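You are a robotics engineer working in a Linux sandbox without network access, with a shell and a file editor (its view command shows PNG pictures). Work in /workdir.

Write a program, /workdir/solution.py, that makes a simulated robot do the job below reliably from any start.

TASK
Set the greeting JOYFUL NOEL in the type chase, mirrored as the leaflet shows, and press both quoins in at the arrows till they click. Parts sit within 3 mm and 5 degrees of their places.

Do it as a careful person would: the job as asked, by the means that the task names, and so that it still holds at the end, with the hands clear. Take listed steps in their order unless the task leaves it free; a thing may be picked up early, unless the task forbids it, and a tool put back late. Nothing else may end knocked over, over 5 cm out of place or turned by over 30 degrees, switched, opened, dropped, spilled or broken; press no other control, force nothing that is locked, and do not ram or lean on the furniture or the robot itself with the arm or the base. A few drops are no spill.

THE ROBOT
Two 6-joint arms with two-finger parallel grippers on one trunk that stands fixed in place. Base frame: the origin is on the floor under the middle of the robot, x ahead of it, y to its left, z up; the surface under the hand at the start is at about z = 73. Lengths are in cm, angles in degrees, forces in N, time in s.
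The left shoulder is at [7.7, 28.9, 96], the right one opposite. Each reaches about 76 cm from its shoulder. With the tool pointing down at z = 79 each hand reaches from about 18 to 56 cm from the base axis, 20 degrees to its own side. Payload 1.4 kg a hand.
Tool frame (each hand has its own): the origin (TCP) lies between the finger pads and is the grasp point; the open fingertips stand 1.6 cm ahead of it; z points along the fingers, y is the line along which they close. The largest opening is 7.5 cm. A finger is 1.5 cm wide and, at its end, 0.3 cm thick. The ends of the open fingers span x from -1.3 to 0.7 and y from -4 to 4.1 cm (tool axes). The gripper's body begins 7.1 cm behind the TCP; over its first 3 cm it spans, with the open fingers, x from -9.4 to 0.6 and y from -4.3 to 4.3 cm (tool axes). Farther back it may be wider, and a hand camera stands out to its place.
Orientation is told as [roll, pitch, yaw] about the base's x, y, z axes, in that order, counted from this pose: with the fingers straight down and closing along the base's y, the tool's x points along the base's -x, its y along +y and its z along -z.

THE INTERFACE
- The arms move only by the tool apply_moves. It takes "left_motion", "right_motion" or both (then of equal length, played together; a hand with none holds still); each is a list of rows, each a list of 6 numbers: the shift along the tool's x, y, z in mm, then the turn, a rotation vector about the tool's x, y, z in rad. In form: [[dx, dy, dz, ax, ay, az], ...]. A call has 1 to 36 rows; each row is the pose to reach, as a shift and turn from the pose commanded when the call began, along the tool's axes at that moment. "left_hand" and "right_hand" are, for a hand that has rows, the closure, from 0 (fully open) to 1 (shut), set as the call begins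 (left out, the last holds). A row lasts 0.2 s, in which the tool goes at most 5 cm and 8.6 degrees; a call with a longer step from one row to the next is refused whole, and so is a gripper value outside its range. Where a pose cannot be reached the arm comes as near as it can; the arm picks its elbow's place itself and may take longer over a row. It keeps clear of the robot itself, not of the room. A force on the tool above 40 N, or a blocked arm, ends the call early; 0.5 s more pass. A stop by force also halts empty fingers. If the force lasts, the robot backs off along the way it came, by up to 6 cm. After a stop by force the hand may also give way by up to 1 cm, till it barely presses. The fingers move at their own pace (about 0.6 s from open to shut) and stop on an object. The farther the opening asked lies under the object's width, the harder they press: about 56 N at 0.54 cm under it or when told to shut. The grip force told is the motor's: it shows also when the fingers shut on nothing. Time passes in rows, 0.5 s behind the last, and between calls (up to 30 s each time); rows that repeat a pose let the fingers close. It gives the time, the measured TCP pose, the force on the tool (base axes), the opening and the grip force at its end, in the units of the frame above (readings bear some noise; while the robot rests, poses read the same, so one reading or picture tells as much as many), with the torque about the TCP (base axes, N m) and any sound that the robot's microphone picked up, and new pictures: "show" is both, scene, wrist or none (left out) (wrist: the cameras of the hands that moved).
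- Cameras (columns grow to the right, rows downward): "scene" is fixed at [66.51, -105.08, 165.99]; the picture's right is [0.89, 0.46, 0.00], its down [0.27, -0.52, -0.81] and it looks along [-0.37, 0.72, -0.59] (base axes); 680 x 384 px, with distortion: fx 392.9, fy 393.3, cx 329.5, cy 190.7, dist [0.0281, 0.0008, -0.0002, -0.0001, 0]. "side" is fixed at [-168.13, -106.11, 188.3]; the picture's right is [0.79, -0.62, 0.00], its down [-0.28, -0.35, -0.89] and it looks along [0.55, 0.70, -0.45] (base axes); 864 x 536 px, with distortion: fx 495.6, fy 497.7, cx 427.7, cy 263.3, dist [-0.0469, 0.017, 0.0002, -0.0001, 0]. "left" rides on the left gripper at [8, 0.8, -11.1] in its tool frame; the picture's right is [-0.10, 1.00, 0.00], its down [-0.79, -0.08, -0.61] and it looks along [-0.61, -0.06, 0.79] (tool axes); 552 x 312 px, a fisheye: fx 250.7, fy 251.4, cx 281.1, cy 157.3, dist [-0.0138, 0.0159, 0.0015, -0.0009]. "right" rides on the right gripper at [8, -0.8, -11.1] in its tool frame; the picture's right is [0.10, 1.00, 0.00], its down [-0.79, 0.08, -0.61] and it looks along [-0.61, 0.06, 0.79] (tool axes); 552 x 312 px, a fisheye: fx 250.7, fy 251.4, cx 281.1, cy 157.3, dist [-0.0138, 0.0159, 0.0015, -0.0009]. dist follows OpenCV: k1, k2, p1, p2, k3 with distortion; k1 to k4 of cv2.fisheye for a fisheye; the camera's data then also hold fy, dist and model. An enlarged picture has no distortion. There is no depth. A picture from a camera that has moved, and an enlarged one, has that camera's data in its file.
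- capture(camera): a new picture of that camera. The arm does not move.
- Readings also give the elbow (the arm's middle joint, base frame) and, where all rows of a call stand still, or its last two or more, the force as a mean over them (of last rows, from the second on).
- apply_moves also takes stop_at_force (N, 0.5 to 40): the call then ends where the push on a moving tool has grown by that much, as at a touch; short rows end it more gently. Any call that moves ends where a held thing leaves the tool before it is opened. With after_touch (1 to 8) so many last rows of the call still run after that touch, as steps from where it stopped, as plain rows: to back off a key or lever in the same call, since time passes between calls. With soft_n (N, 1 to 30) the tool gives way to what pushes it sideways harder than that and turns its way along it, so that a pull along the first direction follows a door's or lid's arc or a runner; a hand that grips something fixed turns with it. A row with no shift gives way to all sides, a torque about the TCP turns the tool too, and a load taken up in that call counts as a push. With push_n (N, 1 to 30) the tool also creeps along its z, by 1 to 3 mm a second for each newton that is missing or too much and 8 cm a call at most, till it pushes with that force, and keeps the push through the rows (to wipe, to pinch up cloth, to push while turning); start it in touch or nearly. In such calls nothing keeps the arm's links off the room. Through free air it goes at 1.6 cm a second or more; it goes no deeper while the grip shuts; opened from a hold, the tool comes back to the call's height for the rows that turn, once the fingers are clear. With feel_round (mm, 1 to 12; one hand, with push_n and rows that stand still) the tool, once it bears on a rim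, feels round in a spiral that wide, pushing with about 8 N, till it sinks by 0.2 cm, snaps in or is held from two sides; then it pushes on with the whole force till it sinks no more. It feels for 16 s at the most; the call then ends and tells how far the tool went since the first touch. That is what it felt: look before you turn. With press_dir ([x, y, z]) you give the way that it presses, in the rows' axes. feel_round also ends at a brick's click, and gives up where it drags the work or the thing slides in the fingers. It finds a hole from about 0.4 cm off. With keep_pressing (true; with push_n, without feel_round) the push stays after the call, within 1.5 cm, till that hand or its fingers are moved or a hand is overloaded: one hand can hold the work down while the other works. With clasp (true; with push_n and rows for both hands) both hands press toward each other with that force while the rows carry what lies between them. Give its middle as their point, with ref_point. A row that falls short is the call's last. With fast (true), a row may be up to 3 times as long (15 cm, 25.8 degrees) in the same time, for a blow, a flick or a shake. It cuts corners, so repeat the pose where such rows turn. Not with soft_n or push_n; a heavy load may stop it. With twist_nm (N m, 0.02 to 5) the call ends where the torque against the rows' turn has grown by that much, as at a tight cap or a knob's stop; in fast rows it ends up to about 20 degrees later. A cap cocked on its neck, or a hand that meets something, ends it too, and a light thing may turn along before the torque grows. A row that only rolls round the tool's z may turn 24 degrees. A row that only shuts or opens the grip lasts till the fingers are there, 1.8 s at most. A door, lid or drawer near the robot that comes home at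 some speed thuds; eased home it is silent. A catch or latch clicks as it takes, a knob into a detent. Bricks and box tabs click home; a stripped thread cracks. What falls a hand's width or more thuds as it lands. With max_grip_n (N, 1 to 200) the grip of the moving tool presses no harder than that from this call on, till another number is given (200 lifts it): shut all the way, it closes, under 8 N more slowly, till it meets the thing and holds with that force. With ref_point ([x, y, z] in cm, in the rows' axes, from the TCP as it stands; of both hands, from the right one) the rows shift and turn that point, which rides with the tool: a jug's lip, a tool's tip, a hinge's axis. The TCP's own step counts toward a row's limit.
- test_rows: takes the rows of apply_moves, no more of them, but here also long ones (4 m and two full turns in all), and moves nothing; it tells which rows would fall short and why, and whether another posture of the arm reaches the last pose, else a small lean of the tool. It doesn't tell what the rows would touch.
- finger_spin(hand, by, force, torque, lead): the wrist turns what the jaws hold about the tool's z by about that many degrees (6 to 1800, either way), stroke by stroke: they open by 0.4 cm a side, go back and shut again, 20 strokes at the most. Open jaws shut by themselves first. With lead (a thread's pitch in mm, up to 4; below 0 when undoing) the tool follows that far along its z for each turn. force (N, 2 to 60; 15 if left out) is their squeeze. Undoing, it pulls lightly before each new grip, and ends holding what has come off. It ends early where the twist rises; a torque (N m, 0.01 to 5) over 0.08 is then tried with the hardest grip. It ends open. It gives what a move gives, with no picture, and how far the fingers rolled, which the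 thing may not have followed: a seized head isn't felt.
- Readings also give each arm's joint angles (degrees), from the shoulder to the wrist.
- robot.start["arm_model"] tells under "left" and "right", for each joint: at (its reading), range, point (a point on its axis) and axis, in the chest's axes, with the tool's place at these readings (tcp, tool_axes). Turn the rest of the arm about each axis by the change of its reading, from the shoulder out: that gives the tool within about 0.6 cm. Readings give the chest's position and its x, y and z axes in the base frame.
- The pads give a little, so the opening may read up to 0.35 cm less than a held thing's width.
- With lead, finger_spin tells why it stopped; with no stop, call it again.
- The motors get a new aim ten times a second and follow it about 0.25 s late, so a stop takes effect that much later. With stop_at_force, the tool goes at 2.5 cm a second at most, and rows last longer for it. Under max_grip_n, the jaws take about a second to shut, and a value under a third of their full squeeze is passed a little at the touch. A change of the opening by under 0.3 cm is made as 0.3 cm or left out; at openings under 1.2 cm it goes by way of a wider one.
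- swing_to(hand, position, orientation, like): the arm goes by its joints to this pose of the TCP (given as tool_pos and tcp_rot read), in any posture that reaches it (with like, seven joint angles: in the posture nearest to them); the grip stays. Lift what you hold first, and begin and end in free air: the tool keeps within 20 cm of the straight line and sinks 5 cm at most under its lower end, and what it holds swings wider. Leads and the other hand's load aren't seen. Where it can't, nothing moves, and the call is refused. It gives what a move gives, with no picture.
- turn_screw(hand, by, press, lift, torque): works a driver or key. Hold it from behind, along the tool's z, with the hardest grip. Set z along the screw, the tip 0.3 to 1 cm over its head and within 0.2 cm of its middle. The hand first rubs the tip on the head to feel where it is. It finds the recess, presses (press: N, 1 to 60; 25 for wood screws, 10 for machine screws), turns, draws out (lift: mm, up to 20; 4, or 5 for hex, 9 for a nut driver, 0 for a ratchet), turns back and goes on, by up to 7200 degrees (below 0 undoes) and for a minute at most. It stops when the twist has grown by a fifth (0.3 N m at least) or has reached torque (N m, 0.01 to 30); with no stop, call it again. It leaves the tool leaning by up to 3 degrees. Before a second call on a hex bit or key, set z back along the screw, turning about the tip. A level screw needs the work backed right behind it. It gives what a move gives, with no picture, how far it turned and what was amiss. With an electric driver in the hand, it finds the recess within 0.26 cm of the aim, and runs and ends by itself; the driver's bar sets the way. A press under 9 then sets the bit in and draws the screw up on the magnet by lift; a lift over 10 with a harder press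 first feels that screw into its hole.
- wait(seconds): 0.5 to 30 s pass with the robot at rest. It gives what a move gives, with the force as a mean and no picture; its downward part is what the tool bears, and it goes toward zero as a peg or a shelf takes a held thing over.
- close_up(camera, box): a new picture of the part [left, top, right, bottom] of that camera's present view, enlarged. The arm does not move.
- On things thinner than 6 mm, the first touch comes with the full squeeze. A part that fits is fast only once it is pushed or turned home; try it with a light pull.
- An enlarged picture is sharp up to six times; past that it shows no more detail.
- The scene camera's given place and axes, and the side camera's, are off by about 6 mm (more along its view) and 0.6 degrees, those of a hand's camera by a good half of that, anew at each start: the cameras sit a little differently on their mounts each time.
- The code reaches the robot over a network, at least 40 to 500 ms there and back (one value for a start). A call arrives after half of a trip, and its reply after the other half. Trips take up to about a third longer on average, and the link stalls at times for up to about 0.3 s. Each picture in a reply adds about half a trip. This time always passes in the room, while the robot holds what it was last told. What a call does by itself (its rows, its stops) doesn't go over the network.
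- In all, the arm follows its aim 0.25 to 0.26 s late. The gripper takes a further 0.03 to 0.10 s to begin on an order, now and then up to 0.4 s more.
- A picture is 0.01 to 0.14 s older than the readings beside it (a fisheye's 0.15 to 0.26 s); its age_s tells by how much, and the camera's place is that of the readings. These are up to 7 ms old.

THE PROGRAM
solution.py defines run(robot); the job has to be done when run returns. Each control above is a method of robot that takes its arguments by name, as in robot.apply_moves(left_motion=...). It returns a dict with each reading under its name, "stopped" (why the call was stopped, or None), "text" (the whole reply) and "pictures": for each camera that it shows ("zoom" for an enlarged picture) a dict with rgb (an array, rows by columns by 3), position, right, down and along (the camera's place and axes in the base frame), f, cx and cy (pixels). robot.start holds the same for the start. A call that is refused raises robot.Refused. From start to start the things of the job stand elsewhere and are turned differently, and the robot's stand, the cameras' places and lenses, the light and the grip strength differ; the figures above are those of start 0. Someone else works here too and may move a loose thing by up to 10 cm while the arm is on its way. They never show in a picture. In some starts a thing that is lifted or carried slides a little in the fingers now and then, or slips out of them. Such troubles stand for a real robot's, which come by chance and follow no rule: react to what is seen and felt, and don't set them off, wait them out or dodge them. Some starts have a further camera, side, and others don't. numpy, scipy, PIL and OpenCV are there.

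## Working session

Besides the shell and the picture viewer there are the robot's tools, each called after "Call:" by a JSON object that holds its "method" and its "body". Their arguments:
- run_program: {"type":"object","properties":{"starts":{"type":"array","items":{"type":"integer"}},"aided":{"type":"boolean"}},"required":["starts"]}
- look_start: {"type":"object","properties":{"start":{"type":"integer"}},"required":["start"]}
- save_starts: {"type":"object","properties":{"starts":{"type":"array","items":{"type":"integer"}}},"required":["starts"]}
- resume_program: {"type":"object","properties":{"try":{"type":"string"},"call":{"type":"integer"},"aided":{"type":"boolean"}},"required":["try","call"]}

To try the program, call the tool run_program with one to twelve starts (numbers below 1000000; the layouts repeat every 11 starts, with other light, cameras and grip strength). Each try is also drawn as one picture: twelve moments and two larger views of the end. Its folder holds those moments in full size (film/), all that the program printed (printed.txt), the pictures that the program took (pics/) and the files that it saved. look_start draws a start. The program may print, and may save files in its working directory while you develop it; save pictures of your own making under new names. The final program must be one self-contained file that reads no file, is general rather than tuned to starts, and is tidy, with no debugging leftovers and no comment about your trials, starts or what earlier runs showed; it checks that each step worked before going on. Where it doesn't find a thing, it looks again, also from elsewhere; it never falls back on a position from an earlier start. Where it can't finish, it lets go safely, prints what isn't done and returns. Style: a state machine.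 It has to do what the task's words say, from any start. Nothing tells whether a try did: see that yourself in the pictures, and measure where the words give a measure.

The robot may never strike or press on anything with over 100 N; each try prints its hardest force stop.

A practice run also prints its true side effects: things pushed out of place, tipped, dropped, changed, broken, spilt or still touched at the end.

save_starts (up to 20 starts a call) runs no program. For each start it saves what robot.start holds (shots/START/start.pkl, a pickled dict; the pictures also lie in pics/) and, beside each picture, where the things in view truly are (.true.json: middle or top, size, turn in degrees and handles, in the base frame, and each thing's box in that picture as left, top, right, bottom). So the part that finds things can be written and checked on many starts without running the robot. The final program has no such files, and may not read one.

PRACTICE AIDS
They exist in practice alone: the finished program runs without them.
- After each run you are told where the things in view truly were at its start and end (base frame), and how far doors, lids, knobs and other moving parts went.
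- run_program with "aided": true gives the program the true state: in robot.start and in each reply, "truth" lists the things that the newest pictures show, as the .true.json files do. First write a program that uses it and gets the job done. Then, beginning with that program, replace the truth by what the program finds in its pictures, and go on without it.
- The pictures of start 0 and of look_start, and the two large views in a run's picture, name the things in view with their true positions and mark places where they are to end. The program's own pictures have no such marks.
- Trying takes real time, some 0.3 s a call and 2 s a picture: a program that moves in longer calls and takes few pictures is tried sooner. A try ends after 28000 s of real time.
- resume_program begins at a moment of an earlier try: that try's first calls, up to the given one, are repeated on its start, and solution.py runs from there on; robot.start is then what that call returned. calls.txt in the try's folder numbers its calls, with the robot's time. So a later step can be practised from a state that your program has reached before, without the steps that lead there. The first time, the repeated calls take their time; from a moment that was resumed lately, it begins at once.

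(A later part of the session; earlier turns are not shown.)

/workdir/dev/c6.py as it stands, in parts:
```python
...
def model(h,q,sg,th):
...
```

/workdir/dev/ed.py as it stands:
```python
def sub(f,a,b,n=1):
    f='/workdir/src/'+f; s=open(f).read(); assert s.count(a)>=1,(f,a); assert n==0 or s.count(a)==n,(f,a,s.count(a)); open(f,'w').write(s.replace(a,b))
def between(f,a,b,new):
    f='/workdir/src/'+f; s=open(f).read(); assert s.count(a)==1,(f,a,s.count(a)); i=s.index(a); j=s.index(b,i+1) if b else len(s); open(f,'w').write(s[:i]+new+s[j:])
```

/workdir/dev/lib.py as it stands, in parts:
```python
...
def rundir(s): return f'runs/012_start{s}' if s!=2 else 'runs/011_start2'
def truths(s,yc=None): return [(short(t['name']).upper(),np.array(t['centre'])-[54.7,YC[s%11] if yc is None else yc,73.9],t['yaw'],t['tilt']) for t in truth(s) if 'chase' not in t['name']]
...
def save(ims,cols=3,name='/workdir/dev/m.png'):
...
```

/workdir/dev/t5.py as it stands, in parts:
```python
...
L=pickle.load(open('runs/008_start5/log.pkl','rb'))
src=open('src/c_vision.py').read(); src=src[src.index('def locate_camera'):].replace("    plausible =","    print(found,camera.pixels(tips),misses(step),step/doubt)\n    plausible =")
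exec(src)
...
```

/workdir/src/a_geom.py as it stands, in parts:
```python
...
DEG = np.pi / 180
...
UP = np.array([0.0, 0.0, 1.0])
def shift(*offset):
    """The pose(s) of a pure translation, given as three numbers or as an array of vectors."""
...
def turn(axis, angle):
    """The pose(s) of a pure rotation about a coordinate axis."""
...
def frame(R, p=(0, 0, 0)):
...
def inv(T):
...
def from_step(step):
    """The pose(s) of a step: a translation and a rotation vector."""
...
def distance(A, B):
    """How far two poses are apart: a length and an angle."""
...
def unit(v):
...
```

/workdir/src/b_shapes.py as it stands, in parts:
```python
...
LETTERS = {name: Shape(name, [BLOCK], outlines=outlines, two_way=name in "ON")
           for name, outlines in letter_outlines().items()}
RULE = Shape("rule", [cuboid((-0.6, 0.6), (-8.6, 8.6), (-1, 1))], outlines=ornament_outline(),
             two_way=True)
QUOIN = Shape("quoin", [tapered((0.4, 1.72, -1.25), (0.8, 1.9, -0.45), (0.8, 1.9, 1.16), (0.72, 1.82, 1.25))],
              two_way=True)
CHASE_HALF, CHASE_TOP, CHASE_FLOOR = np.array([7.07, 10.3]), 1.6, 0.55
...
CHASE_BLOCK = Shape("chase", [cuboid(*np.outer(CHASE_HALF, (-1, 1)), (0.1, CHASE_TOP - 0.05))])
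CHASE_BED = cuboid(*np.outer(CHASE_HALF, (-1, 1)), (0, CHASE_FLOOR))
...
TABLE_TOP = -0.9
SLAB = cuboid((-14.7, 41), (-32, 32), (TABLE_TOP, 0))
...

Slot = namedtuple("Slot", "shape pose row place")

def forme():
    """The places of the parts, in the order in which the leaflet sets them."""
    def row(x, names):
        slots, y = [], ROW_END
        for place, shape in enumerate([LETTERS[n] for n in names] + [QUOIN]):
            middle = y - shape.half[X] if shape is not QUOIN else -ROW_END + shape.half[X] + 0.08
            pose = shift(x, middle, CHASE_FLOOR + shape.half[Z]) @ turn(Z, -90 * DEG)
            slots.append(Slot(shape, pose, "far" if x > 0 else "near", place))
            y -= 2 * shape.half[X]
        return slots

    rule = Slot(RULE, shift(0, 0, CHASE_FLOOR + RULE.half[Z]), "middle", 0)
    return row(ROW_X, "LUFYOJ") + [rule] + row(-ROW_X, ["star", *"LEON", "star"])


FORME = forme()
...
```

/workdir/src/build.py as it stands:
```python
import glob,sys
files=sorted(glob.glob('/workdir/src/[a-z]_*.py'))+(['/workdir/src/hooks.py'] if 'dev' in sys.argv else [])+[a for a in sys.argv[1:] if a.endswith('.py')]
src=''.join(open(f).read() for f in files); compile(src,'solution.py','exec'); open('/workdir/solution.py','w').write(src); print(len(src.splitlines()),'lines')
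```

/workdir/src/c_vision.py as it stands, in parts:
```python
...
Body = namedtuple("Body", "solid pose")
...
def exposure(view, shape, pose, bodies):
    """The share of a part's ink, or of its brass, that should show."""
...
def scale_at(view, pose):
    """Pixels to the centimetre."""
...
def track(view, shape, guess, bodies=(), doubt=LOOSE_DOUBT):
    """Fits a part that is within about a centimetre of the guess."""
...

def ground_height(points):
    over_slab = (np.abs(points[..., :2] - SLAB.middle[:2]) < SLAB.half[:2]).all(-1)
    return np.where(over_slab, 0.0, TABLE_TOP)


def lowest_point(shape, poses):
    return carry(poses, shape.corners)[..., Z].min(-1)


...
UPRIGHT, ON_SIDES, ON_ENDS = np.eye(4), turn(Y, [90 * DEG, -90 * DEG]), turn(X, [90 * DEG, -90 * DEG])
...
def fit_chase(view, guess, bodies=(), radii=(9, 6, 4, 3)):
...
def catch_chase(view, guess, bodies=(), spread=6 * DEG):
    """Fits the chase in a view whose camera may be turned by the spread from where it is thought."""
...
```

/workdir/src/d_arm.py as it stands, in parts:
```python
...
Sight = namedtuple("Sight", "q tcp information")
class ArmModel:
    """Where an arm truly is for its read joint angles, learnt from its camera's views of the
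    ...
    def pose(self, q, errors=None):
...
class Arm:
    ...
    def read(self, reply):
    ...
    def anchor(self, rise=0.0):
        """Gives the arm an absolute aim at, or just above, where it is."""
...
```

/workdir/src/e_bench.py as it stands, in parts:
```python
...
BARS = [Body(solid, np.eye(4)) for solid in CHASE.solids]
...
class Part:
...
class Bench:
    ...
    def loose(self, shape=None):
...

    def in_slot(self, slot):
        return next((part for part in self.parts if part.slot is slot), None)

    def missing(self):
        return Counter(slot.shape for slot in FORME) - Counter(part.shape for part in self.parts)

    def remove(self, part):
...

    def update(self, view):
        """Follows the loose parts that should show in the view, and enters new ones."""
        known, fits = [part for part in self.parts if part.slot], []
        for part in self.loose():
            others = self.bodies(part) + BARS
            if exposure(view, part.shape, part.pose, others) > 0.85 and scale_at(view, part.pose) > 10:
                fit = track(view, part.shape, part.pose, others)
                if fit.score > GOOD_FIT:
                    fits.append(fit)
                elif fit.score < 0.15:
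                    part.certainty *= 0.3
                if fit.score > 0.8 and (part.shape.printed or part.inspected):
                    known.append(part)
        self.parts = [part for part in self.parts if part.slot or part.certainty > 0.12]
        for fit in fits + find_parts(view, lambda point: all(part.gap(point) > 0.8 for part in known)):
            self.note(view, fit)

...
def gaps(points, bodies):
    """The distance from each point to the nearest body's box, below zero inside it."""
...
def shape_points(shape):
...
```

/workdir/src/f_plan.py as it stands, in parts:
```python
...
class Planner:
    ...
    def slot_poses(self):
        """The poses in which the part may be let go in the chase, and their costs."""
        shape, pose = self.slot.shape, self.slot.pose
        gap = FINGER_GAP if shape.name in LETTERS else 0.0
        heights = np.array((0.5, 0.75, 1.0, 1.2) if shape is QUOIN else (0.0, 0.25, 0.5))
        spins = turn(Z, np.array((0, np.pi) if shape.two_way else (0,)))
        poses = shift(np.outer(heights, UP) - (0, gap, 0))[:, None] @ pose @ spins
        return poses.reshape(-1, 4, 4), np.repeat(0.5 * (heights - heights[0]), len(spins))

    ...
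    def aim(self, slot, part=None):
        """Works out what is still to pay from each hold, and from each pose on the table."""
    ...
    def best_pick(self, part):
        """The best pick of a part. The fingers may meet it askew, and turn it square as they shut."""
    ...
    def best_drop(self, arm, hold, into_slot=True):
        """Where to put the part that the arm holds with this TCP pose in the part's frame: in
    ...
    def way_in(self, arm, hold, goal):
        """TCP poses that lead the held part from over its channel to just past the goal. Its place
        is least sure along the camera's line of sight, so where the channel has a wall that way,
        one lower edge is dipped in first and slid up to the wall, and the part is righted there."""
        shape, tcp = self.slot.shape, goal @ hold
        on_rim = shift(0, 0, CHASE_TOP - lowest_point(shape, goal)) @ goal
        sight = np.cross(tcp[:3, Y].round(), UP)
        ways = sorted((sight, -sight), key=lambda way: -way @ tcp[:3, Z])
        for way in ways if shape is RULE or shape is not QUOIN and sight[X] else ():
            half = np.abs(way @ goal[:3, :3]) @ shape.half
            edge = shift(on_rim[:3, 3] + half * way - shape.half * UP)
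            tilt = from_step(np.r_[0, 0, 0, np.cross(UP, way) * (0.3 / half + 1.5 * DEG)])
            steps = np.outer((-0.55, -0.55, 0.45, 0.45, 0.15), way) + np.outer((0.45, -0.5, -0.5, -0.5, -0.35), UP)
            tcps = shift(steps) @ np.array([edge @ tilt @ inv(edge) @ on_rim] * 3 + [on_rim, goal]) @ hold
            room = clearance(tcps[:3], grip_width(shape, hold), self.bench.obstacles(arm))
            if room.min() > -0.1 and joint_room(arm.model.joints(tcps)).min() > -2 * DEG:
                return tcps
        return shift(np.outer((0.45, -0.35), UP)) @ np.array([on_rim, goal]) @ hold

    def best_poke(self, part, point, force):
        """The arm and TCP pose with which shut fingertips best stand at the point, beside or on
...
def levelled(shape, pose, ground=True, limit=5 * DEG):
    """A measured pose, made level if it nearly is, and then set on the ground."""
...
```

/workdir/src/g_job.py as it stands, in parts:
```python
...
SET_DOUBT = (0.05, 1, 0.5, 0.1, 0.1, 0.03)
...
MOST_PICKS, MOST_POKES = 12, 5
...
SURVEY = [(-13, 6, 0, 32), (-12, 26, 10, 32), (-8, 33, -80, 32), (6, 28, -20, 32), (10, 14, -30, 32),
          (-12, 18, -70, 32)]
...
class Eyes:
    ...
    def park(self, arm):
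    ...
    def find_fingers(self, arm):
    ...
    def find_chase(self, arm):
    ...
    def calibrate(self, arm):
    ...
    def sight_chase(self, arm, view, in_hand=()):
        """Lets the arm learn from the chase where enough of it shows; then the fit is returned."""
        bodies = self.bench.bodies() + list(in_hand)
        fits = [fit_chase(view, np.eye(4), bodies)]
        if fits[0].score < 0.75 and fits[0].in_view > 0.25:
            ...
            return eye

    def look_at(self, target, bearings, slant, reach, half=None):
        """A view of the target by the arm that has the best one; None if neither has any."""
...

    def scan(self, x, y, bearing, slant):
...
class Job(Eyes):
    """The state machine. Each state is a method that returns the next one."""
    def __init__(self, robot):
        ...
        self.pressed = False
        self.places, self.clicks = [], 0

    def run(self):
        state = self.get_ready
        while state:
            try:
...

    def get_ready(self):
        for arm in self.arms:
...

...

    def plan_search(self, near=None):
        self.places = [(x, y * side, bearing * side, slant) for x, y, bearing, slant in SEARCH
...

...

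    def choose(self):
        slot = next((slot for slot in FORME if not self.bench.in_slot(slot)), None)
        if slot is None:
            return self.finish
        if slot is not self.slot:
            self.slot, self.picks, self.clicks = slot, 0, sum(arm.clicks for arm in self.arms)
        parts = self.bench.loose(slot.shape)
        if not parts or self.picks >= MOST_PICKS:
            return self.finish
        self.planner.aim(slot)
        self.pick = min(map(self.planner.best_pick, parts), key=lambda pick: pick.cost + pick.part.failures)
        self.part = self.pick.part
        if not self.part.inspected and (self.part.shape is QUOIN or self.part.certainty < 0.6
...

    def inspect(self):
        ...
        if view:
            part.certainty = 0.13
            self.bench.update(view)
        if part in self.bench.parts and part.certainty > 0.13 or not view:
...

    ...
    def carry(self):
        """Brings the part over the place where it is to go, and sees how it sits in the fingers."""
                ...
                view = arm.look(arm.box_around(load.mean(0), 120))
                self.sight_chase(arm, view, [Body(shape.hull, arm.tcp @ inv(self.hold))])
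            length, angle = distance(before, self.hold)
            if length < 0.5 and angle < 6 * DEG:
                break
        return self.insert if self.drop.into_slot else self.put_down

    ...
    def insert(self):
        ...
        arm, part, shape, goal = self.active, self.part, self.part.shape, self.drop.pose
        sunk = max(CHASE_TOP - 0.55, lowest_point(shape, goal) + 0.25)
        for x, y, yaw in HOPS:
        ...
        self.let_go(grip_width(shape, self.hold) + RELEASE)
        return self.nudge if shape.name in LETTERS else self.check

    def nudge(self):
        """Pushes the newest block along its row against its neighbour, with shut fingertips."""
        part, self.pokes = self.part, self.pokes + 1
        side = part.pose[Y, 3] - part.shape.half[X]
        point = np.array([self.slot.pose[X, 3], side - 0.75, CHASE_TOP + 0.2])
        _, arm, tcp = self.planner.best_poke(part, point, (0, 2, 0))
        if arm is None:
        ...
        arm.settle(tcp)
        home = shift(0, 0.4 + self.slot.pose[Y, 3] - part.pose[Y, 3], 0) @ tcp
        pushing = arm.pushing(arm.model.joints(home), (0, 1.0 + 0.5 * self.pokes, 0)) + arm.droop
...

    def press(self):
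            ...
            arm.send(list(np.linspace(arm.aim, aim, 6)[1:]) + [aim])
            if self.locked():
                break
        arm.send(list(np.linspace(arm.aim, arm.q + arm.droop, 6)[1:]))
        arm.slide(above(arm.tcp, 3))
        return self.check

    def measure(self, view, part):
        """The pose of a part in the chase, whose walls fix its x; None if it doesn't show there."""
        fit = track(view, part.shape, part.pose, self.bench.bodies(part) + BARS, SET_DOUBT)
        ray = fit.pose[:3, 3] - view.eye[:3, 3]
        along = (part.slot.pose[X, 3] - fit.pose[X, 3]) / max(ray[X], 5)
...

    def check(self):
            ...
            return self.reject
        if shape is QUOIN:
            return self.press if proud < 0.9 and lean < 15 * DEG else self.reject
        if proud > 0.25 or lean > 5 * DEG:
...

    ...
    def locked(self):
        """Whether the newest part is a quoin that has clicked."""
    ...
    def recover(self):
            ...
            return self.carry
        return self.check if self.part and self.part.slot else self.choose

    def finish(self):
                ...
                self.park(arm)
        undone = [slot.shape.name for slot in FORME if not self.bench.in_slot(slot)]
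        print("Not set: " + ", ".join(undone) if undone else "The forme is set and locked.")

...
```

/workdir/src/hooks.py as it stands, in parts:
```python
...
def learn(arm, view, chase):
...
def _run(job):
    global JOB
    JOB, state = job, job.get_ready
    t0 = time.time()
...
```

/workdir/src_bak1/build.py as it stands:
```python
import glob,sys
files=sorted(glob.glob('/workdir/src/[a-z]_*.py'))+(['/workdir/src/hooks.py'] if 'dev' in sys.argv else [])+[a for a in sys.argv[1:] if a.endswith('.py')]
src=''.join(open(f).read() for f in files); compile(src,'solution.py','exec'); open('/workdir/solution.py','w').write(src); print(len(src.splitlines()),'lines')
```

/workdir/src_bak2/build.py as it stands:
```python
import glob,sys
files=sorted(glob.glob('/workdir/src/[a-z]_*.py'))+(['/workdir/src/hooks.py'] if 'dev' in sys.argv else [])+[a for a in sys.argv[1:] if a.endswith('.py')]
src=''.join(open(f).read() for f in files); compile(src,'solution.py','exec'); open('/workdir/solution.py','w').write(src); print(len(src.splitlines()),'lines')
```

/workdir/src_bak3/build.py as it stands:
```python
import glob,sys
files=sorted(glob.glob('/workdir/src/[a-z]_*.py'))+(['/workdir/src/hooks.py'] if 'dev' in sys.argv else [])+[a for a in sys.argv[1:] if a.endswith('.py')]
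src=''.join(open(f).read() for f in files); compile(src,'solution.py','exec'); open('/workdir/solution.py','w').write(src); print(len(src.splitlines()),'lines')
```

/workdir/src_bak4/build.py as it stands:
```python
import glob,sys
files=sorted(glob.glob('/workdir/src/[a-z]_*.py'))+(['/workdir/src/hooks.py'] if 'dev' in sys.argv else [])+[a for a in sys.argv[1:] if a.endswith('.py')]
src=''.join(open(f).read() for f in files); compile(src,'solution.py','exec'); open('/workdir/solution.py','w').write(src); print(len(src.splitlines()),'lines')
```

View /workdir/dev/m.png

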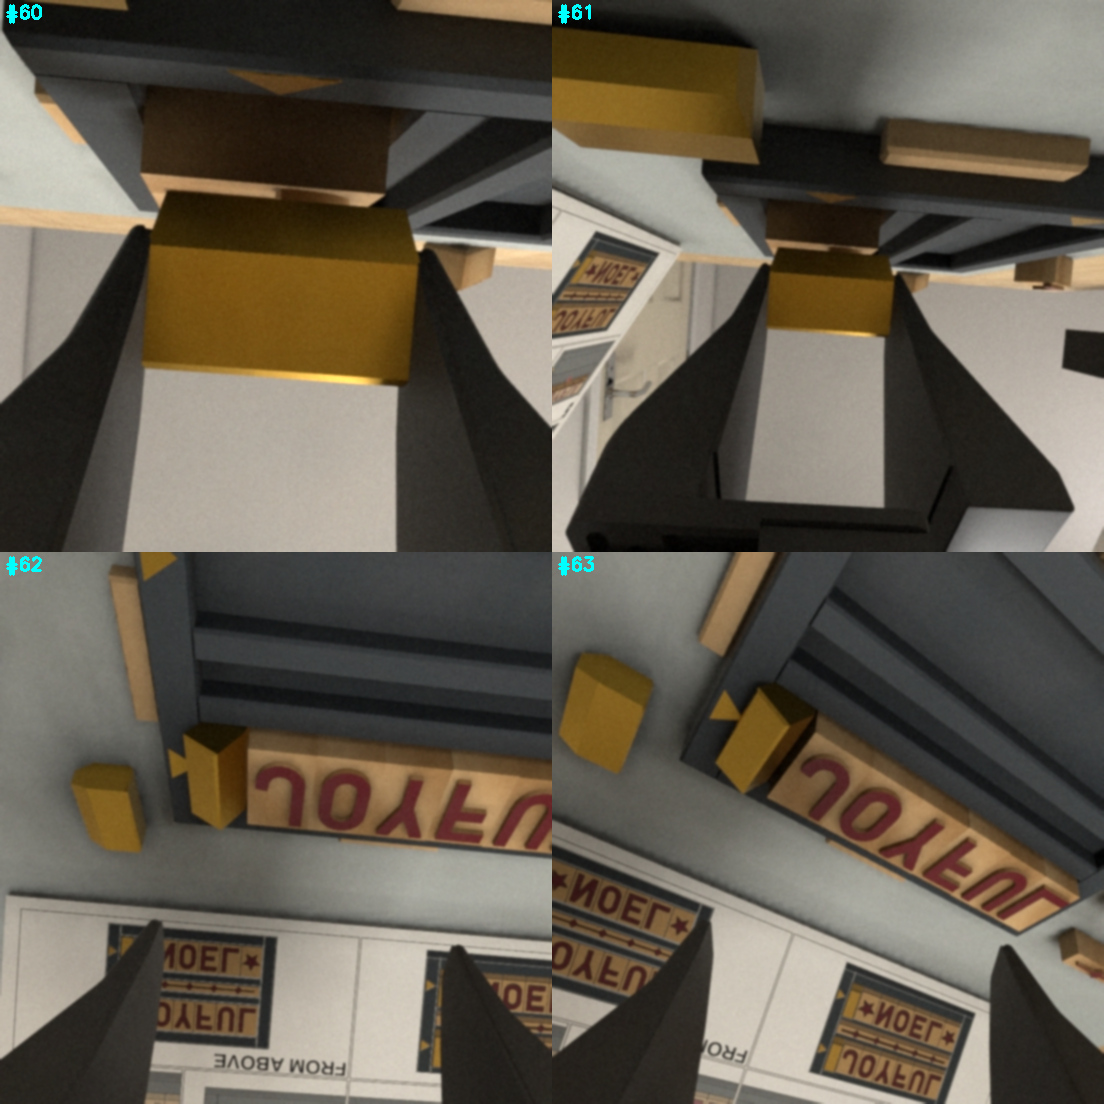

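```bash
cd /workdir; cat > /tmp/e1.py <<'EOF'
exec(open('/workdir/dev/ed.py').read())
# a: deeper release, quoin against the last block
sub('f_plan.py', "heights = np.array((0.5, 0.75, 1.0, 1.2) if shape is QUOIN else (0.0, 0.25, 0.5))",
    "heights = np.arange(0, 1.3 if shape is QUOIN else 0.6, 0.25)")
sub('f_plan.py', "np.repeat(0.5 * (heights - heights[0]), len(spins))", "np.repeat(0.5 * heights, len(spins))")
sub('f_plan.py', "np.outer((0.45, -0.5, -0.5, -0.5, -0.35), UP)", "np.outer((0.45, -0.5, -0.5, -0.5, -0.5), UP)")
sub('f_plan.py', "return shift(np.outer((0.45, -0.35), UP)) @ np.array([on_rim, goal]) @ hold",
    "return shift([(0, 0, 0.45), (0, 0.25 * (shape is QUOIN), -0.5)]) @ np.array([on_rim, goal]) @ hold")
sub('g_job.py', "lowest_point(shape, goal) + 0.25)", "lowest_point(shape, goal) + 0.3)")
# ground in the chase
between('c_vision.py', "def ground_height(points):", "def lowest_point", '''def over_chase(points):
    return (np.abs(points[..., :2]) < CHASE_HALF).all(-1)


def ground_height(points):
    over_slab = (np.abs(points[..., :2] - SLAB.middle[:2]) < SLAB.half[:2]).all(-1)
    return np.where(over_chase(points), CHASE_FLOOR, np.where(over_slab, 0.0, TABLE_TOP))


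''')
# c: direct tracking of the inspected part
sub('e_bench.py', '''    def update(self, view):
        """Follows the loose parts that should show in the view, and enters new ones."""''',
'''    def update(self, view, chosen=None):
        """Follows the chosen part and the loose ones that should show in full, and enters new ones."""''')
sub('e_bench.py', '''            if exposure(view, part.shape, part.pose, others) > 0.85 and scale_at(view, part.pose) > 10:
''', '''            exposed = exposure(view, part.shape, part.pose, others) > (0.3 if part is chosen else 0.85)
            if exposed and scale_at(view, part.pose) > 10:
''')
sub('g_job.py', '''            part.certainty = 0.13
            self.bench.update(view)''', '''            part.certainty = 0.13
            self.bench.update(view, part)''')
between('e_bench.py', "    def in_slot(self, slot):", "    def missing", "")
# e: chase sightings
between('g_job.py', '''        bodies = self.bench.bodies() + list(in_hand)''', '''    def look_at''', '''        if unit(view.eye[:3, 3])[Z] < 0.33:
            return
        bodies = self.bench.bodies() + list(in_hand)
        first, others = fit_chase(view, np.eye(4), bodies), []
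        if first.score < 0.75 and first.in_view > 0.25:
            others += [fit_chase(view, shift(0, y, 0), bodies) for y in (-0.7, 0.7)]
        if first.score < 0.7 and first.in_view > 0.4:
            others.append(catch_chase(view, np.eye(4), bodies, 4 * DEG))
        chase = max([first] + others, key=lambda fit: fit.score + 0.08 * (fit is first))
        if chase.score > (0.55 if len(arm.model.sights) < 6 else 0.45) and chase.in_view > 0.25:
            arm.learn(view, chase)

''')
sub('g_job.py', '"""Lets the arm learn from the chase where enough of it shows; then the fit is returned."""',
    '"""Lets the arm learn from the chase, where enough of it shows from high enough."""')
# d + done counter
sub('g_job.py', '''        self.places, self.clicks = [], 0
''', '''        self.places, self.clicks, self.undone = [], 0, list(FORME)
''')
between('g_job.py', '''    def choose(self):''', '''        self.planner.aim(slot)''', '''    def choose(self):
        """Chooses a part for the next slot, and the way to take it. One astray in the chase comes first."""
        if not self.undone:
            return self.finish
        slot = self.undone[0]
        if slot is not self.slot:
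            self.slot, self.picks, self.clicks = slot, 0, sum(arm.clicks for arm in self.arms)
        parts = self.bench.loose(slot.shape)
        parts = [part for part in parts if over_chase(part.pose[:3, 3])] or parts
        if not parts or self.picks >= MOST_PICKS:
            return self.finish
''')
sub('g_job.py', '''        if self.locked():
            part.pose = slot.pose
            return self.choose
        for bearing''', '''        if self.locked():
            return self.accept
        for bearing''')
sub('g_job.py', '''            return self.nudge
        part.pose = slot.pose
        return self.choose

''', '''            return self.nudge
        return self.accept

    def accept(self):
        self.part.pose = self.undone.pop(0).pose
        return self.choose

''')
sub('g_job.py', '''        undone = [slot.shape.name for slot in FORME if not self.bench.in_slot(slot)]
        print("Not set: " + ", ".join(undone) if undone else "The forme is set and locked.")''',
'''        undone = ", ".join(f"{slot.shape.name} ({slot.row} row)" for slot in self.undone)
        print("Not done: " + undone if undone else "The forme is set and locked.")''')
sub('g_job.py', "return self.check if self.part and self.part.slot else self.choose",
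    "return self.check if self.undone and self.part and self.part.slot is self.undone[0] else self.choose")
sub('b_shapes.py', 'Slot = namedtuple("Slot", "shape pose row place")', 'Slot = namedtuple("Slot", "shape pose row")')
sub('b_shapes.py', 'for place, shape in enumerate([LETTERS[n] for n in names] + [QUOIN]):', 'for shape in [LETTERS[n] for n in names] + [QUOIN]:')
sub('b_shapes.py', '"far" if x > 0 else "near", place))', '"far" if x > 0 else "near"))')
sub('b_shapes.py', '"middle", 0)', '"middle")')
# b: nudge for any part
between('g_job.py', '''    def nudge(self):''', '''        _, arm, tcp = self.planner.best_poke(part, point, (0, 2, 0))''', '''    def nudge(self):
        """Pushes the newest part along its row against its neighbour, with shut fingertips."""
        part, self.pokes = self.part, self.pokes + 1
        side, set_side = (carry(pose, part.shape.corners)[:, Y].min() for pose in (part.pose, self.slot.pose))
        point = np.array([self.slot.pose[X, 3], side - 0.75, CHASE_TOP + 0.2])
''')
sub('g_job.py', "home = shift(0, 0.4 + self.slot.pose[Y, 3] - part.pose[Y, 3], 0) @ tcp", "home = shift(0, 0.4 + set_side - side, 0) @ tcp")
sub('g_job.py', '''        if shape is QUOIN:
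            return self.press if proud''', '''        if shape is QUOIN and (short > 0.35 or 12 * DEG < -np.arcsin(pose[Y, Z]) < 50 * DEG):
            return self.nudge
        if shape is QUOIN:
            return self.press if proud''')
sub('g_job.py', '''        fit = track(view, part.shape, part.pose, self.bench.bodies(part) + BARS, SET_DOUBT)
''', '''        bodies = self.bench.bodies(part) + BARS
        fit = track(view, part.shape, part.pose, bodies, SET_DOUBT)
        if fit.score < 0.7:
            tipped = shift(part.pose[:3, 3] - (0, 0.2, 0)) @ turn(X, 25 * DEG) @ frame(part.slot.pose[:3, :3])
            fit = max(fit, track(view, part.shape, tipped, bodies, SET_DOUBT), key=credit)
''')
# f: re-plan the slot drop with the seen hold
sub('g_job.py', '''                self.sight_chase(arm, view, [Body(shape.hull, arm.tcp @ inv(self.hold))])
''', '''                self.sight_chase(arm, view, [Body(shape.hull, arm.tcp @ inv(self.hold))])
                anew = self.planner.best_drop(arm, self.hold)
                if anew.into_slot and distance(anew.pose, self.drop.pose)[1] < DEG:
                    self.drop = anew
''')
EOF
python /tmp/e1.py && grep -n "in_slot\|sight_chase" src/*.py dev/lib.py dev/p1.py; cat dev/lib.py; cat dev/p1.py
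```

```text
src/g_job.py:67:            self.sight_chase(arm, view)
src/g_job.py:76:    def sight_chase(self, arm, view, in_hand=()):
src/g_job.py:99:        self.sight_chase(arm, view)
src/g_job.py:251:                self.sight_chase(arm, view, [Body(shape.hull, arm.tcp @ inv(self.hold))])
exec(open('/workdir/dev/load.py').read())
import time

def cam(p): return frame(Rotation.from_matrix(np.array([p['right'],p['down'],p['along']]).T).as_matrix(),p['position'])
def draw(v,fits,k=1.8):
    im=np.clip(v.colour*k,0,255).astype(np.uint8)
    for f in fits:
        for u in edge_marks(v,f.shape,f.pose,(),3).pixels: im[int(round(u[1])),int(round(u[0]))]=(0,255,0)
        u=v.pixels(f.pose[:3,3]); cv2.putText(im,'%s %.2f'%(f.shape.name,f.score),(int(u[0]),int(u[1])),0,.5,(255,255,0),1)
    return im
YC={0:-7,1:-2,2:-2,3:3,4:-2,5:-7,6:3,7:8,8:8,9:-2,10:-7}
def views(run):
    D=pickle.load(open(run+'/log.pkl','rb')); M={}
    for n,a in D['arms'].items():
        m=ArmModel(a['base']); m.errors=a['errors']; M[n]=(m,a['mount'])
    return [View(e['pic'],M[e['arm']][0].pose(e['q'])@M[e['arm']][1],moved(inv(M[e['arm']][1]),hand_bodies(e['opening']))) for e in D['log'] if e['kind']=='pic' and e['pic']['f']<500],M,D
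def rundir(s): return f'runs/012_start{s}' if s!=2 else 'runs/011_start2'
def truths(s,yc=None): return [(short(t['name']).upper(),np.array(t['centre'])-[54.7,YC[s%11] if yc is None else yc,73.9],t['yaw'],t['tilt']) for t in truth(s) if 'chase' not in t['name']]
def judge(shape,pose,T):
    c=carry(pose,shape.hull.middle); t=min(T,key=lambda t:np.linalg.norm(t[1]-c)); e=c-t[1]
    tilt=np.degrees(np.arccos(np.clip(pose[2,2],-1,1))); yaw=np.degrees(np.arctan2(pose[1,0],pose[0,0]))
    if shape is RULE: yaw-=90
    per=180 if shape.two_way else 360; dy=(yaw-t[2]+per/2)%per-per/2 if t[3]<45 else 0
    return t,e,dy,tilt-t[3],shape.name.upper()==t[0] and np.linalg.norm(e)<1.5 and abs(dy)<12 and abs(tilt-t[3])<15
SH={'rule':RULE,'quoin':QUOIN,'chase':CHASE,**LETTERS}
def logof(run):
    if not os.path.isdir(run): run=sorted(glob.glob(f'/workdir/runs/{run}*'))[-1]
    return pickle.load(open(run+'/log.pkl','rb'))
def viewof(e):
    return View(dict(e['pic'],rgb=cv2.imdecode(e['png'],1)),e['eye'],moved(inv(e['mount']),hand_bodies(e['opening'])))
def pics(D): return {e['n']:e for e in D['log'] if e['kind']=='pic'}
def save(ims,cols=3,name='/workdir/dev/m.png'):
    h=max(i.shape[0] for i in ims); w=max(i.shape[1] for i in ims); cols=min(cols,len(ims)); rows=-(-len(ims)//cols); M=np.zeros((rows*h,cols*w,3),np.uint8)
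    for k,i in enumerate(ims): M[k//cols*h:k//cols*h+i.shape[0],k%cols*w:k%cols*w+i.shape[1]]=i
    if os.path.exists(name): os.remove(name)
    cv2.imwrite(name,M[...,::-1])
def scatter(sets,title,xl,yl,size=(330,230)):
    im=np.full((size[1],size[0],3),255,np.uint8); f=lambda x,y:(int((x-xl[0])/(xl[1]-xl[0])*size[0]),int((yl[1]-np.clip(y,*yl))/(yl[1]-yl[0])*(size[1]-1)))
    for y in np.linspace(*yl,5): cv2.line(im,f(xl[0],y),f(xl[1],y),(200,200,200))
    cv2.line(im,f(0,yl[0]),f(0,yl[1]),(200,200,200)); cv2.rectangle(im,(0,0),size,(0,0,0))
    for xs,ys,col in sets:
        for x,y in zip(xs,ys): cv2.circle(im,f(x,y),3,col,-1)
    cv2.putText(im,title+' x%s y%s'%(xl,yl),(3,12),0,.38,(0,0,0)); return im
exec(open('/workdir/dev/lib.py').read())
from multiprocessing import Pool
S={'rule':RULE,'quoin':QUOIN,**LETTERS}
def world(s):
    V,M,D=views(rundir(s))
    class R: start=pickle.load(open(f'/workdir/shots/{s}/start.pkl','rb'))
    j=Job(R)
    for a in j.arms: a.model,a.mount=M[a.name]
    A=[d for d in pickle.load(open('dev/ev2.pkl','rb')) if d['s']==s and d['ok']]
    for t in truths(s):
        L=[d for d in A if np.allclose(d['t'][1],t[1])]
        if L: d=max(L,key=lambda d:d['score']*min(d['px'],25)); j.bench.parts.append(Part(S[d['n']],d['pose'],1))
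        else: j.bench.parts.append(Part(S[t[0]],shift(t[1])@turn(Z,(t[2] if abs(t[2])<90 else t[2]-180)*DEG)@ON_SIDES[1]@shift(0,0,-.15),1))
    return j
def att(T):
    return '(%.0f,%.0f y%.0f p%.0f r%.0f)'%(*T[:2,3],np.degrees(np.arctan2(-T[0,1],T[1,1])),np.degrees(np.arctan2(-T[2,0],-T[2,2])),np.degrees(np.arcsin(T[2,1])))
def one(s):
    cv2.setNumThreads(1); j=world(s); P=Planner(j.arms,j.bench); out=[]; t0=time.time(); n=0
    for slot in FORME:
        msg=slot.shape.name+':'; P.aim(slot)
        for k in range(4):
            pk=min([P.best_pick(p) for p in j.bench.parts if p.shape is slot.shape and p.slot is None],key=lambda p:p.cost)
            if not np.isfinite(pk.cost): msg+=' NOPICK'; part=pk.part; break
            part=pk.part; j.bench.parts.remove(part); d=P.best_drop(pk.arm,pk.hold); n+=1
            msg+=' %s%.1f %s%s'%(pk.arm.name[0],pk.cost,att(part.pose@pk.grip),'SKEW' if distance(pk.grip,pk.hold)[1]>.01 else '')
            j.bench.parts.append(part)
            if d.pose is None: msg+=' NODROP'; break
            msg+='>'+att(d.pose@pk.hold)
            if d.into_slot: msg+=' IN h%.2f tip%.2f'%(d.pose[2,3]-slot.pose[2,3],carry(pk.hold,TIP)[2]); break
            ax=d.pose[:3,np.abs(d.pose[2,:3]).argmax()]; part.pose=frame(Rotation.from_rotvec(np.cross(ax*np.sign(ax[2]),UP)*1.004).as_matrix()@d.pose[:3,:3],d.pose[:3,3])
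        part.pose=slot.pose; part.slot=slot; out.append(msg)
    return s,n,time.time()-t0,out
if __name__=='__main__':
  for s,n,t,out in Pool(2).map(one,[int(a) for a in sys.argv[2:]] or range(11)):
    print('start',s,n,'picks %.0fs'%t)
    for m in out:
        if sys.argv[1]=='all' or any(k in m for k in sys.argv[1].split(',')): print('  ',m)
```

```bash
cd /workdir; cat > /tmp/e2.py <<'EOF'
exec(open('/workdir/dev/ed.py').read())
between('g_job.py', '''    def get_ready(self):''', '''    def plan_search''', '''    def begin(self):
        for arm in self.arms:
            arm.anchor(1.0)
            self.park(arm)
        return self.get_ready

    def get_ready(self):
        """Finds the chase with each arm and learns the arm's errors; an arm that fails stays parked."""
        while self.unready:
            arm = self.unready[0]
            if not (self.find_fingers(arm) and self.find_chase(arm) and self.calibrate(arm)):
                self.park(arm)
                self.arms.remove(arm)
            self.unready.pop(0)
        return self.survey if self.arms else self.finish

    def survey(self):
        while self.tour:
            self.scan(*self.tour.pop(0))
        return self.search

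''')
sub('g_job.py', "        state = self.get_ready\n", "        state = self.begin\n")
sub('g_job.py', '''        self.places, self.clicks, self.undone = [], 0, list(FORME)
''', '''        self.unready, self.undone, self.clicks = list(self.arms), list(FORME), 0
        self.tour = [(x, y * side, bearing * side, slant) for side in (-1, 1) for x, y, bearing, slant in SURVEY]
        self.plan_search()
''')
sub('g_job.py', "self.part.slot is self.undone[0] else self.choose", "self.part.slot is self.undone[0] else self.get_ready")
sub('hooks.py', "job, job.get_ready", "job, job.begin")
EOF
python /tmp/e2.py; python src/build.py dev; cat > dev/l1.py <<'EOF'
exec(open('/workdir/dev/lib.py').read())
im=np.full((900,1500,3),255,np.uint8)
def px(p,k): return (int(k%3*500+250-p[1]*5.5),int(k//3*225+70-p[0]*5.5))
for s in range(11):
    T=truths(s)
    for b in [SLAB,CHASE_BED]:
        c=b.corners; cv2.rectangle(im,px((min(c[:,0].max(),12),c[:,1].max()),s),px(c.min(0),s),(150,150,150))
    for n,c,yaw,tilt in T:
        h=(8.6,.6) if n=='RULE' else (1.25,1.9) if n=='QUOIN' else (1.3,1.9)
        P=carry(shift(c)@turn(Z,yaw*DEG),[(h[0],h[1],0),(-h[0],h[1],0),(-h[0],-h[1],0),(h[0],-h[1],0)])
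        cv2.polylines(im,[np.array([px(p,s) for p in P])],True,(0,0,0) if tilt<5 else (255,0,0) if tilt<60 else (0,140,0),1+(n=='QUOIN'))
    cv2.putText(im,str(s),px((10,44),s),0,.6,(0,0,255))
save([im])
EOF
python dev/l1.py; cat dev/load.py; nproc
```

```text
2034 lines
import glob,os,sys,pickle,json
os.environ['OMP_NUM_THREADS']='1'; os.environ['OPENBLAS_NUM_THREADS']='1'
sys.path.insert(0,'/workdir/dev')
from mont import mont
for _f in sorted(glob.glob('/workdir/src/[a-z]_*.py')): exec(compile(open(_f).read(),_f,'exec'),globals())
np.set_printoptions(linewidth=200,suppress=True,precision=2)
def truth(s):
    T={}
    for f in glob.glob(f'/workdir/shots/{s%11}/pics/*.true.json'):
        t=json.load(open(f)); t=t if isinstance(t,list) else t['things']
        for x in t: T[(x['name'],tuple(x['centre']))]=x
    return list(T.values())
def short(n): return n.replace('letter ','').replace(' type block','').replace('ornament ','').replace('brass ','').replace('type ','')
def nominal_camera(side):
    along = unit(np.array([-0.608, -0.0607 * side, 0.7917])); right = np.array([-0.0995 * side, 0.995, 0.0]); right = unit(right - along * (along @ right))
    return frame(np.array([right, np.cross(along, right), along]).T, (8.0, 0.8 * side, -11.1))
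2
```

View /workdir/dev/m.png

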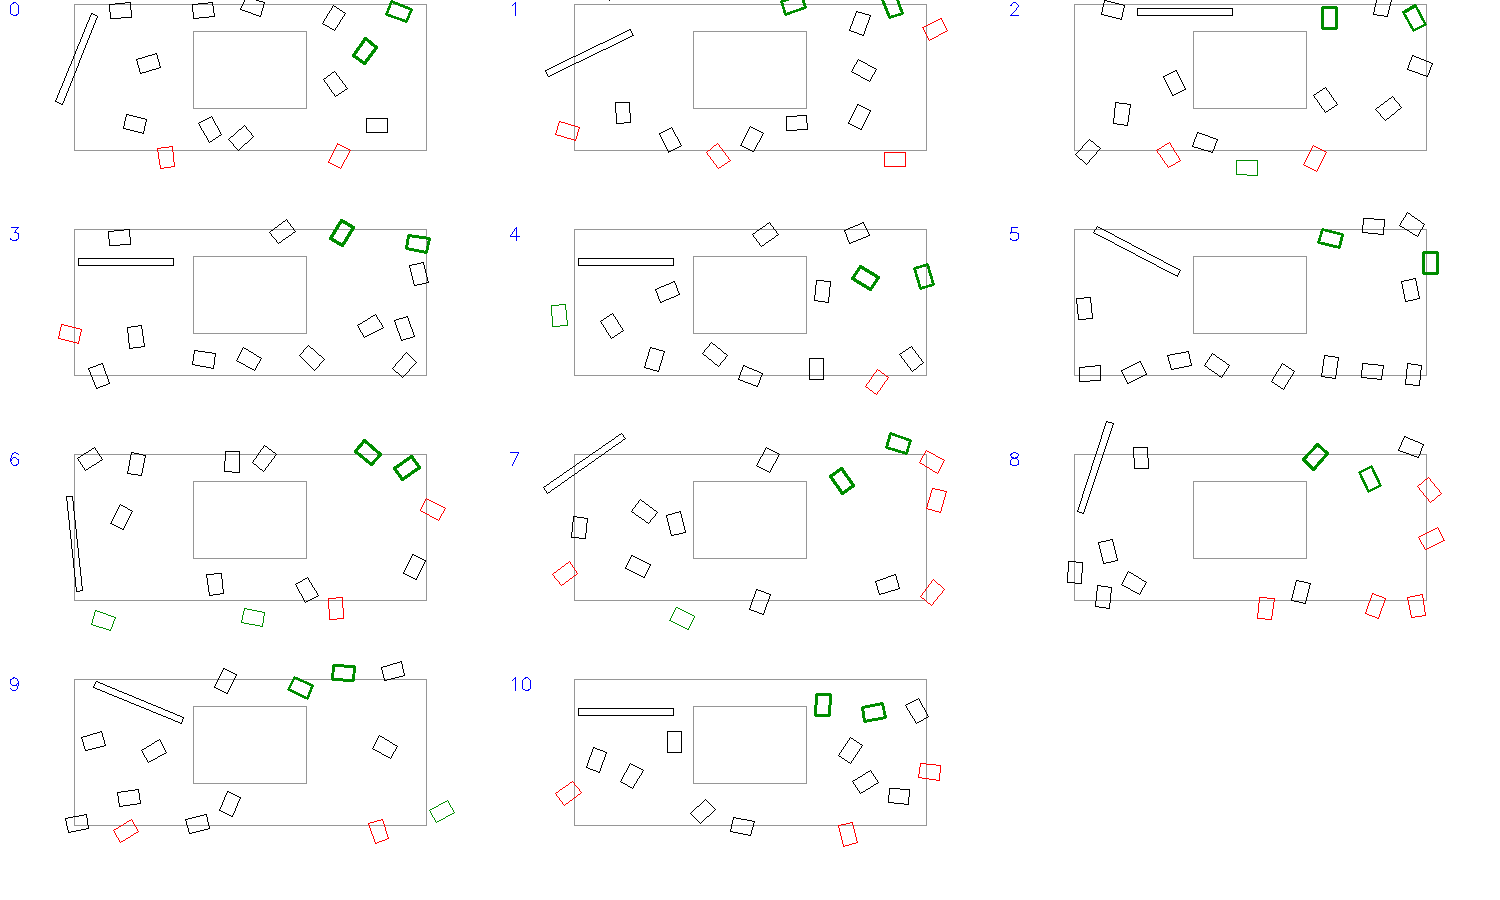

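```bash
cd /workdir; cat > dev/shim.py <<'EOF'

# ---- development: restore the state of an earlier try (RESUME = run, picture, slots done, first state)
def run(robot):
    robot.start = dict(robot.start, **robot.wait(seconds=0.5))
    robot.start['pictures'] = {n: robot.capture(camera=n)['pictures'][n] for n in ('left', 'right')}
    job = Job(robot)
    D = pickle.load(open('/workdir/runs/' + RESUME[0] + '/log.pkl', 'rb'))
    e = [e for e in D['log'] if e['kind'] == 'pic' and e['n'] == RESUME[1]][0]
    SH = {'rule': RULE, 'quoin': QUOIN, **LETTERS}
    for a in job.arms:
        d = D['arms'][a.name]
        a.model.base, a.model.errors, a.mount, a.read_mount = d['base'], d['errors'], d['mount'], d['read_mount']
        a.model.sights = [Sight(*s) for s in d['sights']][:25]
        if a.name == e['arm']: job.active = a
    job.unready, job.tour, job.undone = [], [], FORME[RESUME[2]:]
    for name, pose, c, placed in e['parts']:
        p = Part(SH[name], pose, c); job.bench.parts.append(p)
        if placed:
            p.slot = min(FORME, key=lambda s: np.linalg.norm((s.pose - pose)[:3, 3]))
            if p.slot is job.undone[0]: job.part, job.slot = p, p.slot; job.planner.aim(p.slot)
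    def begin():
        for a in job.arms: a.anchor()
        return getattr(job, RESUME[3])
    job.begin = begin
    if len(RESUME) > 4: del job.undone[RESUME[4]:]
    job.run()
EOF
echo "RESUME = ('026_start21', 62, 6, 'check', 1)" > /tmp/r.py; python src/build.py dev /tmp/r.py dev/shim.py; grep -n " 56[0-9]\.\| 57[0-9]\." runs/026_start21/calls.txt | head; head -3 runs/026_start21/calls.txt; ls runs/026_start21
```

```text
2061 lines
291:291 561.2 s apply_moves
292:292 562.5 s apply_moves
293:293 563.8 s apply_moves
294:294 566.0 s apply_moves
295:295 570.2 s apply_moves
296:296 571.5 s wait
297:297 571.8 s close_up
298:298 574.3 s apply_moves
299:299 575.6 s wait
300:300 575.8 s close_up
1 0.9 s swing_to
2 3.6 s apply_moves
3 4.6 s swing_to
calls.txt
film
film.png
log.pkl
pics
printed.txt
solution.py
trace.txt
```

```bash
cd /workdir; cat > dev/p2.py <<'EOF'
# random layouts: is there a pick chain for every part?
exec(open('/workdir/dev/lib.py').read())
def att(T):
    return '(%.0f,%.0f y%.0f p%.0f r%.0f)'%(*T[:2,3],np.degrees(np.arctan2(-T[0,1],T[1,1])),np.degrees(np.arctan2(-T[2,0],-T[2,2])),np.degrees(np.arcsin(T[2,1])))
def desc(p): return '%s(%.1f,%.1f|%.0f t%.0f)'%(p.shape.name,*p.pose[:2,3],np.degrees(np.arctan2(-p.pose[0,1],p.pose[1,1])),np.degrees(np.arccos(p.pose[2,2].clip(-1,1))))
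def place(shape,x,y,yaw):
    base=turn(Z,yaw)@(ON_SIDES[0] if shape is QUOIN else np.eye(4))
    dx,dy=-14.7-x,abs(y)-32; out=max(dx,dy); way=np.array([-1.,0,0]) if dx>dy else np.array([0,np.sign(y),0.])
    if shape.name in LETTERS and out>2.5: base=turn(Z,yaw)@ON_SIDES[0]
    elif shape is not RULE and out>0: base=from_step(np.r_[0,0,0,np.cross(UP,way)*22*DEG])@base
    T=shift(x,y,0)@base; P=carry(T,shape_points(shape)); return shift(0,0,(ground_height(P)-P[:,Z]).max())@T
def layout(rng):
    parts=[]
    for shape in [RULE,QUOIN,QUOIN]+[s.shape for s in FORME if s.shape.name in LETTERS]:
        for _ in range(5000):
            x,y=(rng.uniform(-5,11.5),rng.uniform(11,32)) if shape is RULE else (rng.uniform(3,13.6),rng.uniform(-33,-7)) if shape is QUOIN else (rng.uniform(-18.5,13.6),rng.uniform(-35,35))
            T=place(shape,x,y,rng.uniform(0,6.283)); P=carry(T,shape_points(shape))
            if gaps(P,[Body(CHASE_BLOCK.hull,np.eye(4))]).min()<(2.4 if shape is RULE else 1.8) or P[:,X].max()>(15.5 if P[np.argmax(P[:,X]),Y]**2<22**2 else 18.5): continue
            if parts and gaps(P,[Body(p.shape.hull,p.pose) for p in parts]).min()<2.0: continue
            parts.append(Part(shape,T,1)); break
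    return parts
def one(seed):
    s=seed%11; D=pickle.load(open(rundir(s)+'/log.pkl','rb'))
    class R: start=pickle.load(open(f'/workdir/shots/{s}/start.pkl','rb'))
    j=Job(R)
    for a in j.arms: d=D['arms'][a.name]; a.model=ArmModel(d['base']); a.model.errors=d['errors']; a.mount=d['mount']
    j.bench.parts=layout(np.random.default_rng(seed)); P=j.planner; out=[]; n=0
    for slot in FORME:
        P.aim(slot)
        for k in range(6):
            pk=min([P.best_pick(p) for p in j.bench.loose(slot.shape)],key=lambda p:p.cost); part=pk.part
            if pk.arm is None:
                near=min((gaps(carry(part.pose,shape_points(part.shape)),[Body(o.shape.hull,o.pose)]).min(),desc(o)) for o in j.bench.parts if o is not part)
                keep=j.bench.parts; j.bench.parts=[part]; alone=P.best_pick(part).cost; j.bench.parts=keep
                out.append('NOPICK %s k%d near %.1f %s alone %.1f'%(desc(part),k,*near,alone)); break
            j.bench.remove(part); d=P.best_drop(pk.arm,pk.hold); n+=1; j.bench.parts.append(part)
            if d.pose is None: out.append('NODROP '+desc(part)); break
            if d.into_slot: break
            part.pose=levelled(part.shape,d.pose,True,15*DEG)
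        else: out.append('LOOP '+desc(part))
        part.pose=slot.pose; part.slot=slot
    print(seed,n,'picks',out,flush=True)
if __name__=='__main__':
    for seed in eval(sys.argv[1]): one(seed)
EOF
nohup nice -n 19 python dev/p2.py "range(66)" > dev/p2.out 2>&1 &
sleep 45; cat dev/p2.out
```

```text
(no output)
```

Call:
{"method": "resume_program", "body": {"try": "026_start21", "call": 294}}

```text
start 21: the program ran to its end; ended at 621 s after 31 calls; force stops 0; side effects: none; picture: runs/027_start21/film.png
truly, at the start (base frame, cm): letter j type block middle [49.1, 14.5, 75.1], turned -120.0 degrees; letter o type block middle [48.0, -28.0, 75.1], turned -147.0 degrees; letter y type block middle [39.9, -5.6, 75.1], turned -13.0 degrees; letter f type block middle [60.9, -37.4, 75.1], turned -60.0 degrees; letter u type block middle [38.5, -24.8, 74.7], turned 105.0 degrees; letter l type block middle [42.6, 1.6, 75.1], turned -135.0 degrees; star type block middle [53.7, -25.3, 75.1], turned -123.0 degrees; letter n type block middle [45.9, 26.0, 74.8], turned 37.0 degrees; letter o type block middle [45.4, -34.1, 75.1], turned -4.0 degrees; letter e type block middle [52.0, 20.9, 75.1], turned 69.0 degrees; letter l type block middle [49.8, -39.7, 74.8], turned 174.0 degrees; star type block middle [55.3, 6.7, 75.1], turned 91.0 degrees; ornament rule middle [60.7, 15.5, 75.1], turned -90.0 degrees; brass quoin middle [62.0, -20.3, 74.7], turned -92.0 degrees; brass quoin middle [60.6, -29.5, 74.7], turned -170.0 degrees
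truly, at the end (base frame, cm): letter j type block middle [58.4, -12.5, 75.6], turned -90.0 degrees; letter o type block middle [48.0, -28.0, 75.1], turned -147.0 degrees; letter y type block middle [58.4, -7.3, 75.6], turned -90.0 degrees; letter f type block middle [58.3, -4.7, 75.6], turned -90.0 degrees; letter u type block middle [58.4, -2.1, 75.6], turned -90.0 degrees; letter l type block middle [42.6, 1.6, 75.1], turned -136.0 degrees; star type block middle [53.7, -25.3, 75.1], turned -124.0 degrees; letter n type block middle [45.9, 26.1, 74.8], turned 37.0 degrees; letter o type block middle [58.4, -9.9, 75.6], turned -90.0 degrees; letter e type block middle [52.0, 20.9, 75.1], turned 68.0 degrees; letter l type block middle [58.4, 0.4, 75.6], turned -90.0 degrees; star type block middle [55.3, 6.7, 75.1], turned 91.0 degrees; ornament rule middle [60.7, 15.5, 75.1], turned -90.0 degrees; brass quoin middle [62.0, -20.3, 74.7], turned -92.0 degrees; brass quoin middle [58.3, -14.8, 75.7], turned -90.0 degrees
The forme is set and locked.
```

```bash
cd /workdir; cat runs/027_start21/trace.txt; cat dev/p2.out
```

```text
BEGIN t567 #0 
CHECK t574 #0 
   learn #1 r s0.84 v0.40 [-0.96  0.84  0.59 -0.02  0.18  0.11] -> [-0.82  0.69  0.58 -0.07  0.17  0.04]
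   track #1 quoin s0.24 v0.85 [ 0.47 -4.19 -1.24  4.49 -2.16  1.78]
   track #1 quoin s0.73 v0.69 [-0.04  1.13 -1.24  8.46 -0.78  0.24]
   CHECK quoin [ 0.   -0.87 -1.28 33.47 -0.72] lean 33.5
NUDGE t579 #1 
CHECK t588 #1 
   learn #2 r s0.84 v0.39 [-0.47 -0.17  0.39  0.    0.13 -0.01] -> [-0.42 -0.13  0.37  0.    0.12 -0.01]
   track #2 quoin s0.76 v0.78 [ 0.04  0.6   0.3  14.78  0.22 -0.01]
   CHECK quoin [ 0.    0.6   0.34 14.78  0.22] lean 14.8
NUDGE t592 #2 
CHECK t600 #2 
   learn #3 r s0.83 v0.41 [-0.94  0.47  1.02 -0.06  0.24  0.01] -> [-0.92  0.43  1.04 -0.05  0.25  0.01]
   track #3 quoin s0.67 v0.70 [ 0.05  1.81 -0.18  0.35 -0.09 -0.04]
   track #3 quoin s0.64 v0.72 [ -0.51   4.14   0.33 -23.14   0.06   0.29]
   CHECK quoin [ 0.    1.82 -0.13  0.35 -0.09] lean 0.4
PRESS t603 #3 
   SOUND ['heard: snap']
CHECK t616 #3 
ACCEPT t616 #3 
FINISH t616 #3 
END real 44 s, 3 pictures, 20 moves
0 18 picks []
1 17 picks []
2 20 picks []
3 19 picks []
4 16 picks []
5 17 picks []
6 18 picks []
7 24 picks []
8 22 picks []
9 21 picks []
10 23 picks []
```

```bash
cd /workdir; python src/build.py dev; tail -c 300 solution.py
```

```text
2034 lines
mount, sights=[tuple(s) for s in a.model.sights]) for a in job.arms},
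                     parts=[(p.shape.name, p.pose, p.certainty) for p in job.bench.parts]), open('log.pkl', 'wb'))
Job.run = _run
def _way(pl, r, arm, hold, goal): trace('   way', len(r), att(r[0]))
_wrap(Planner, 'way_in', _way)
```

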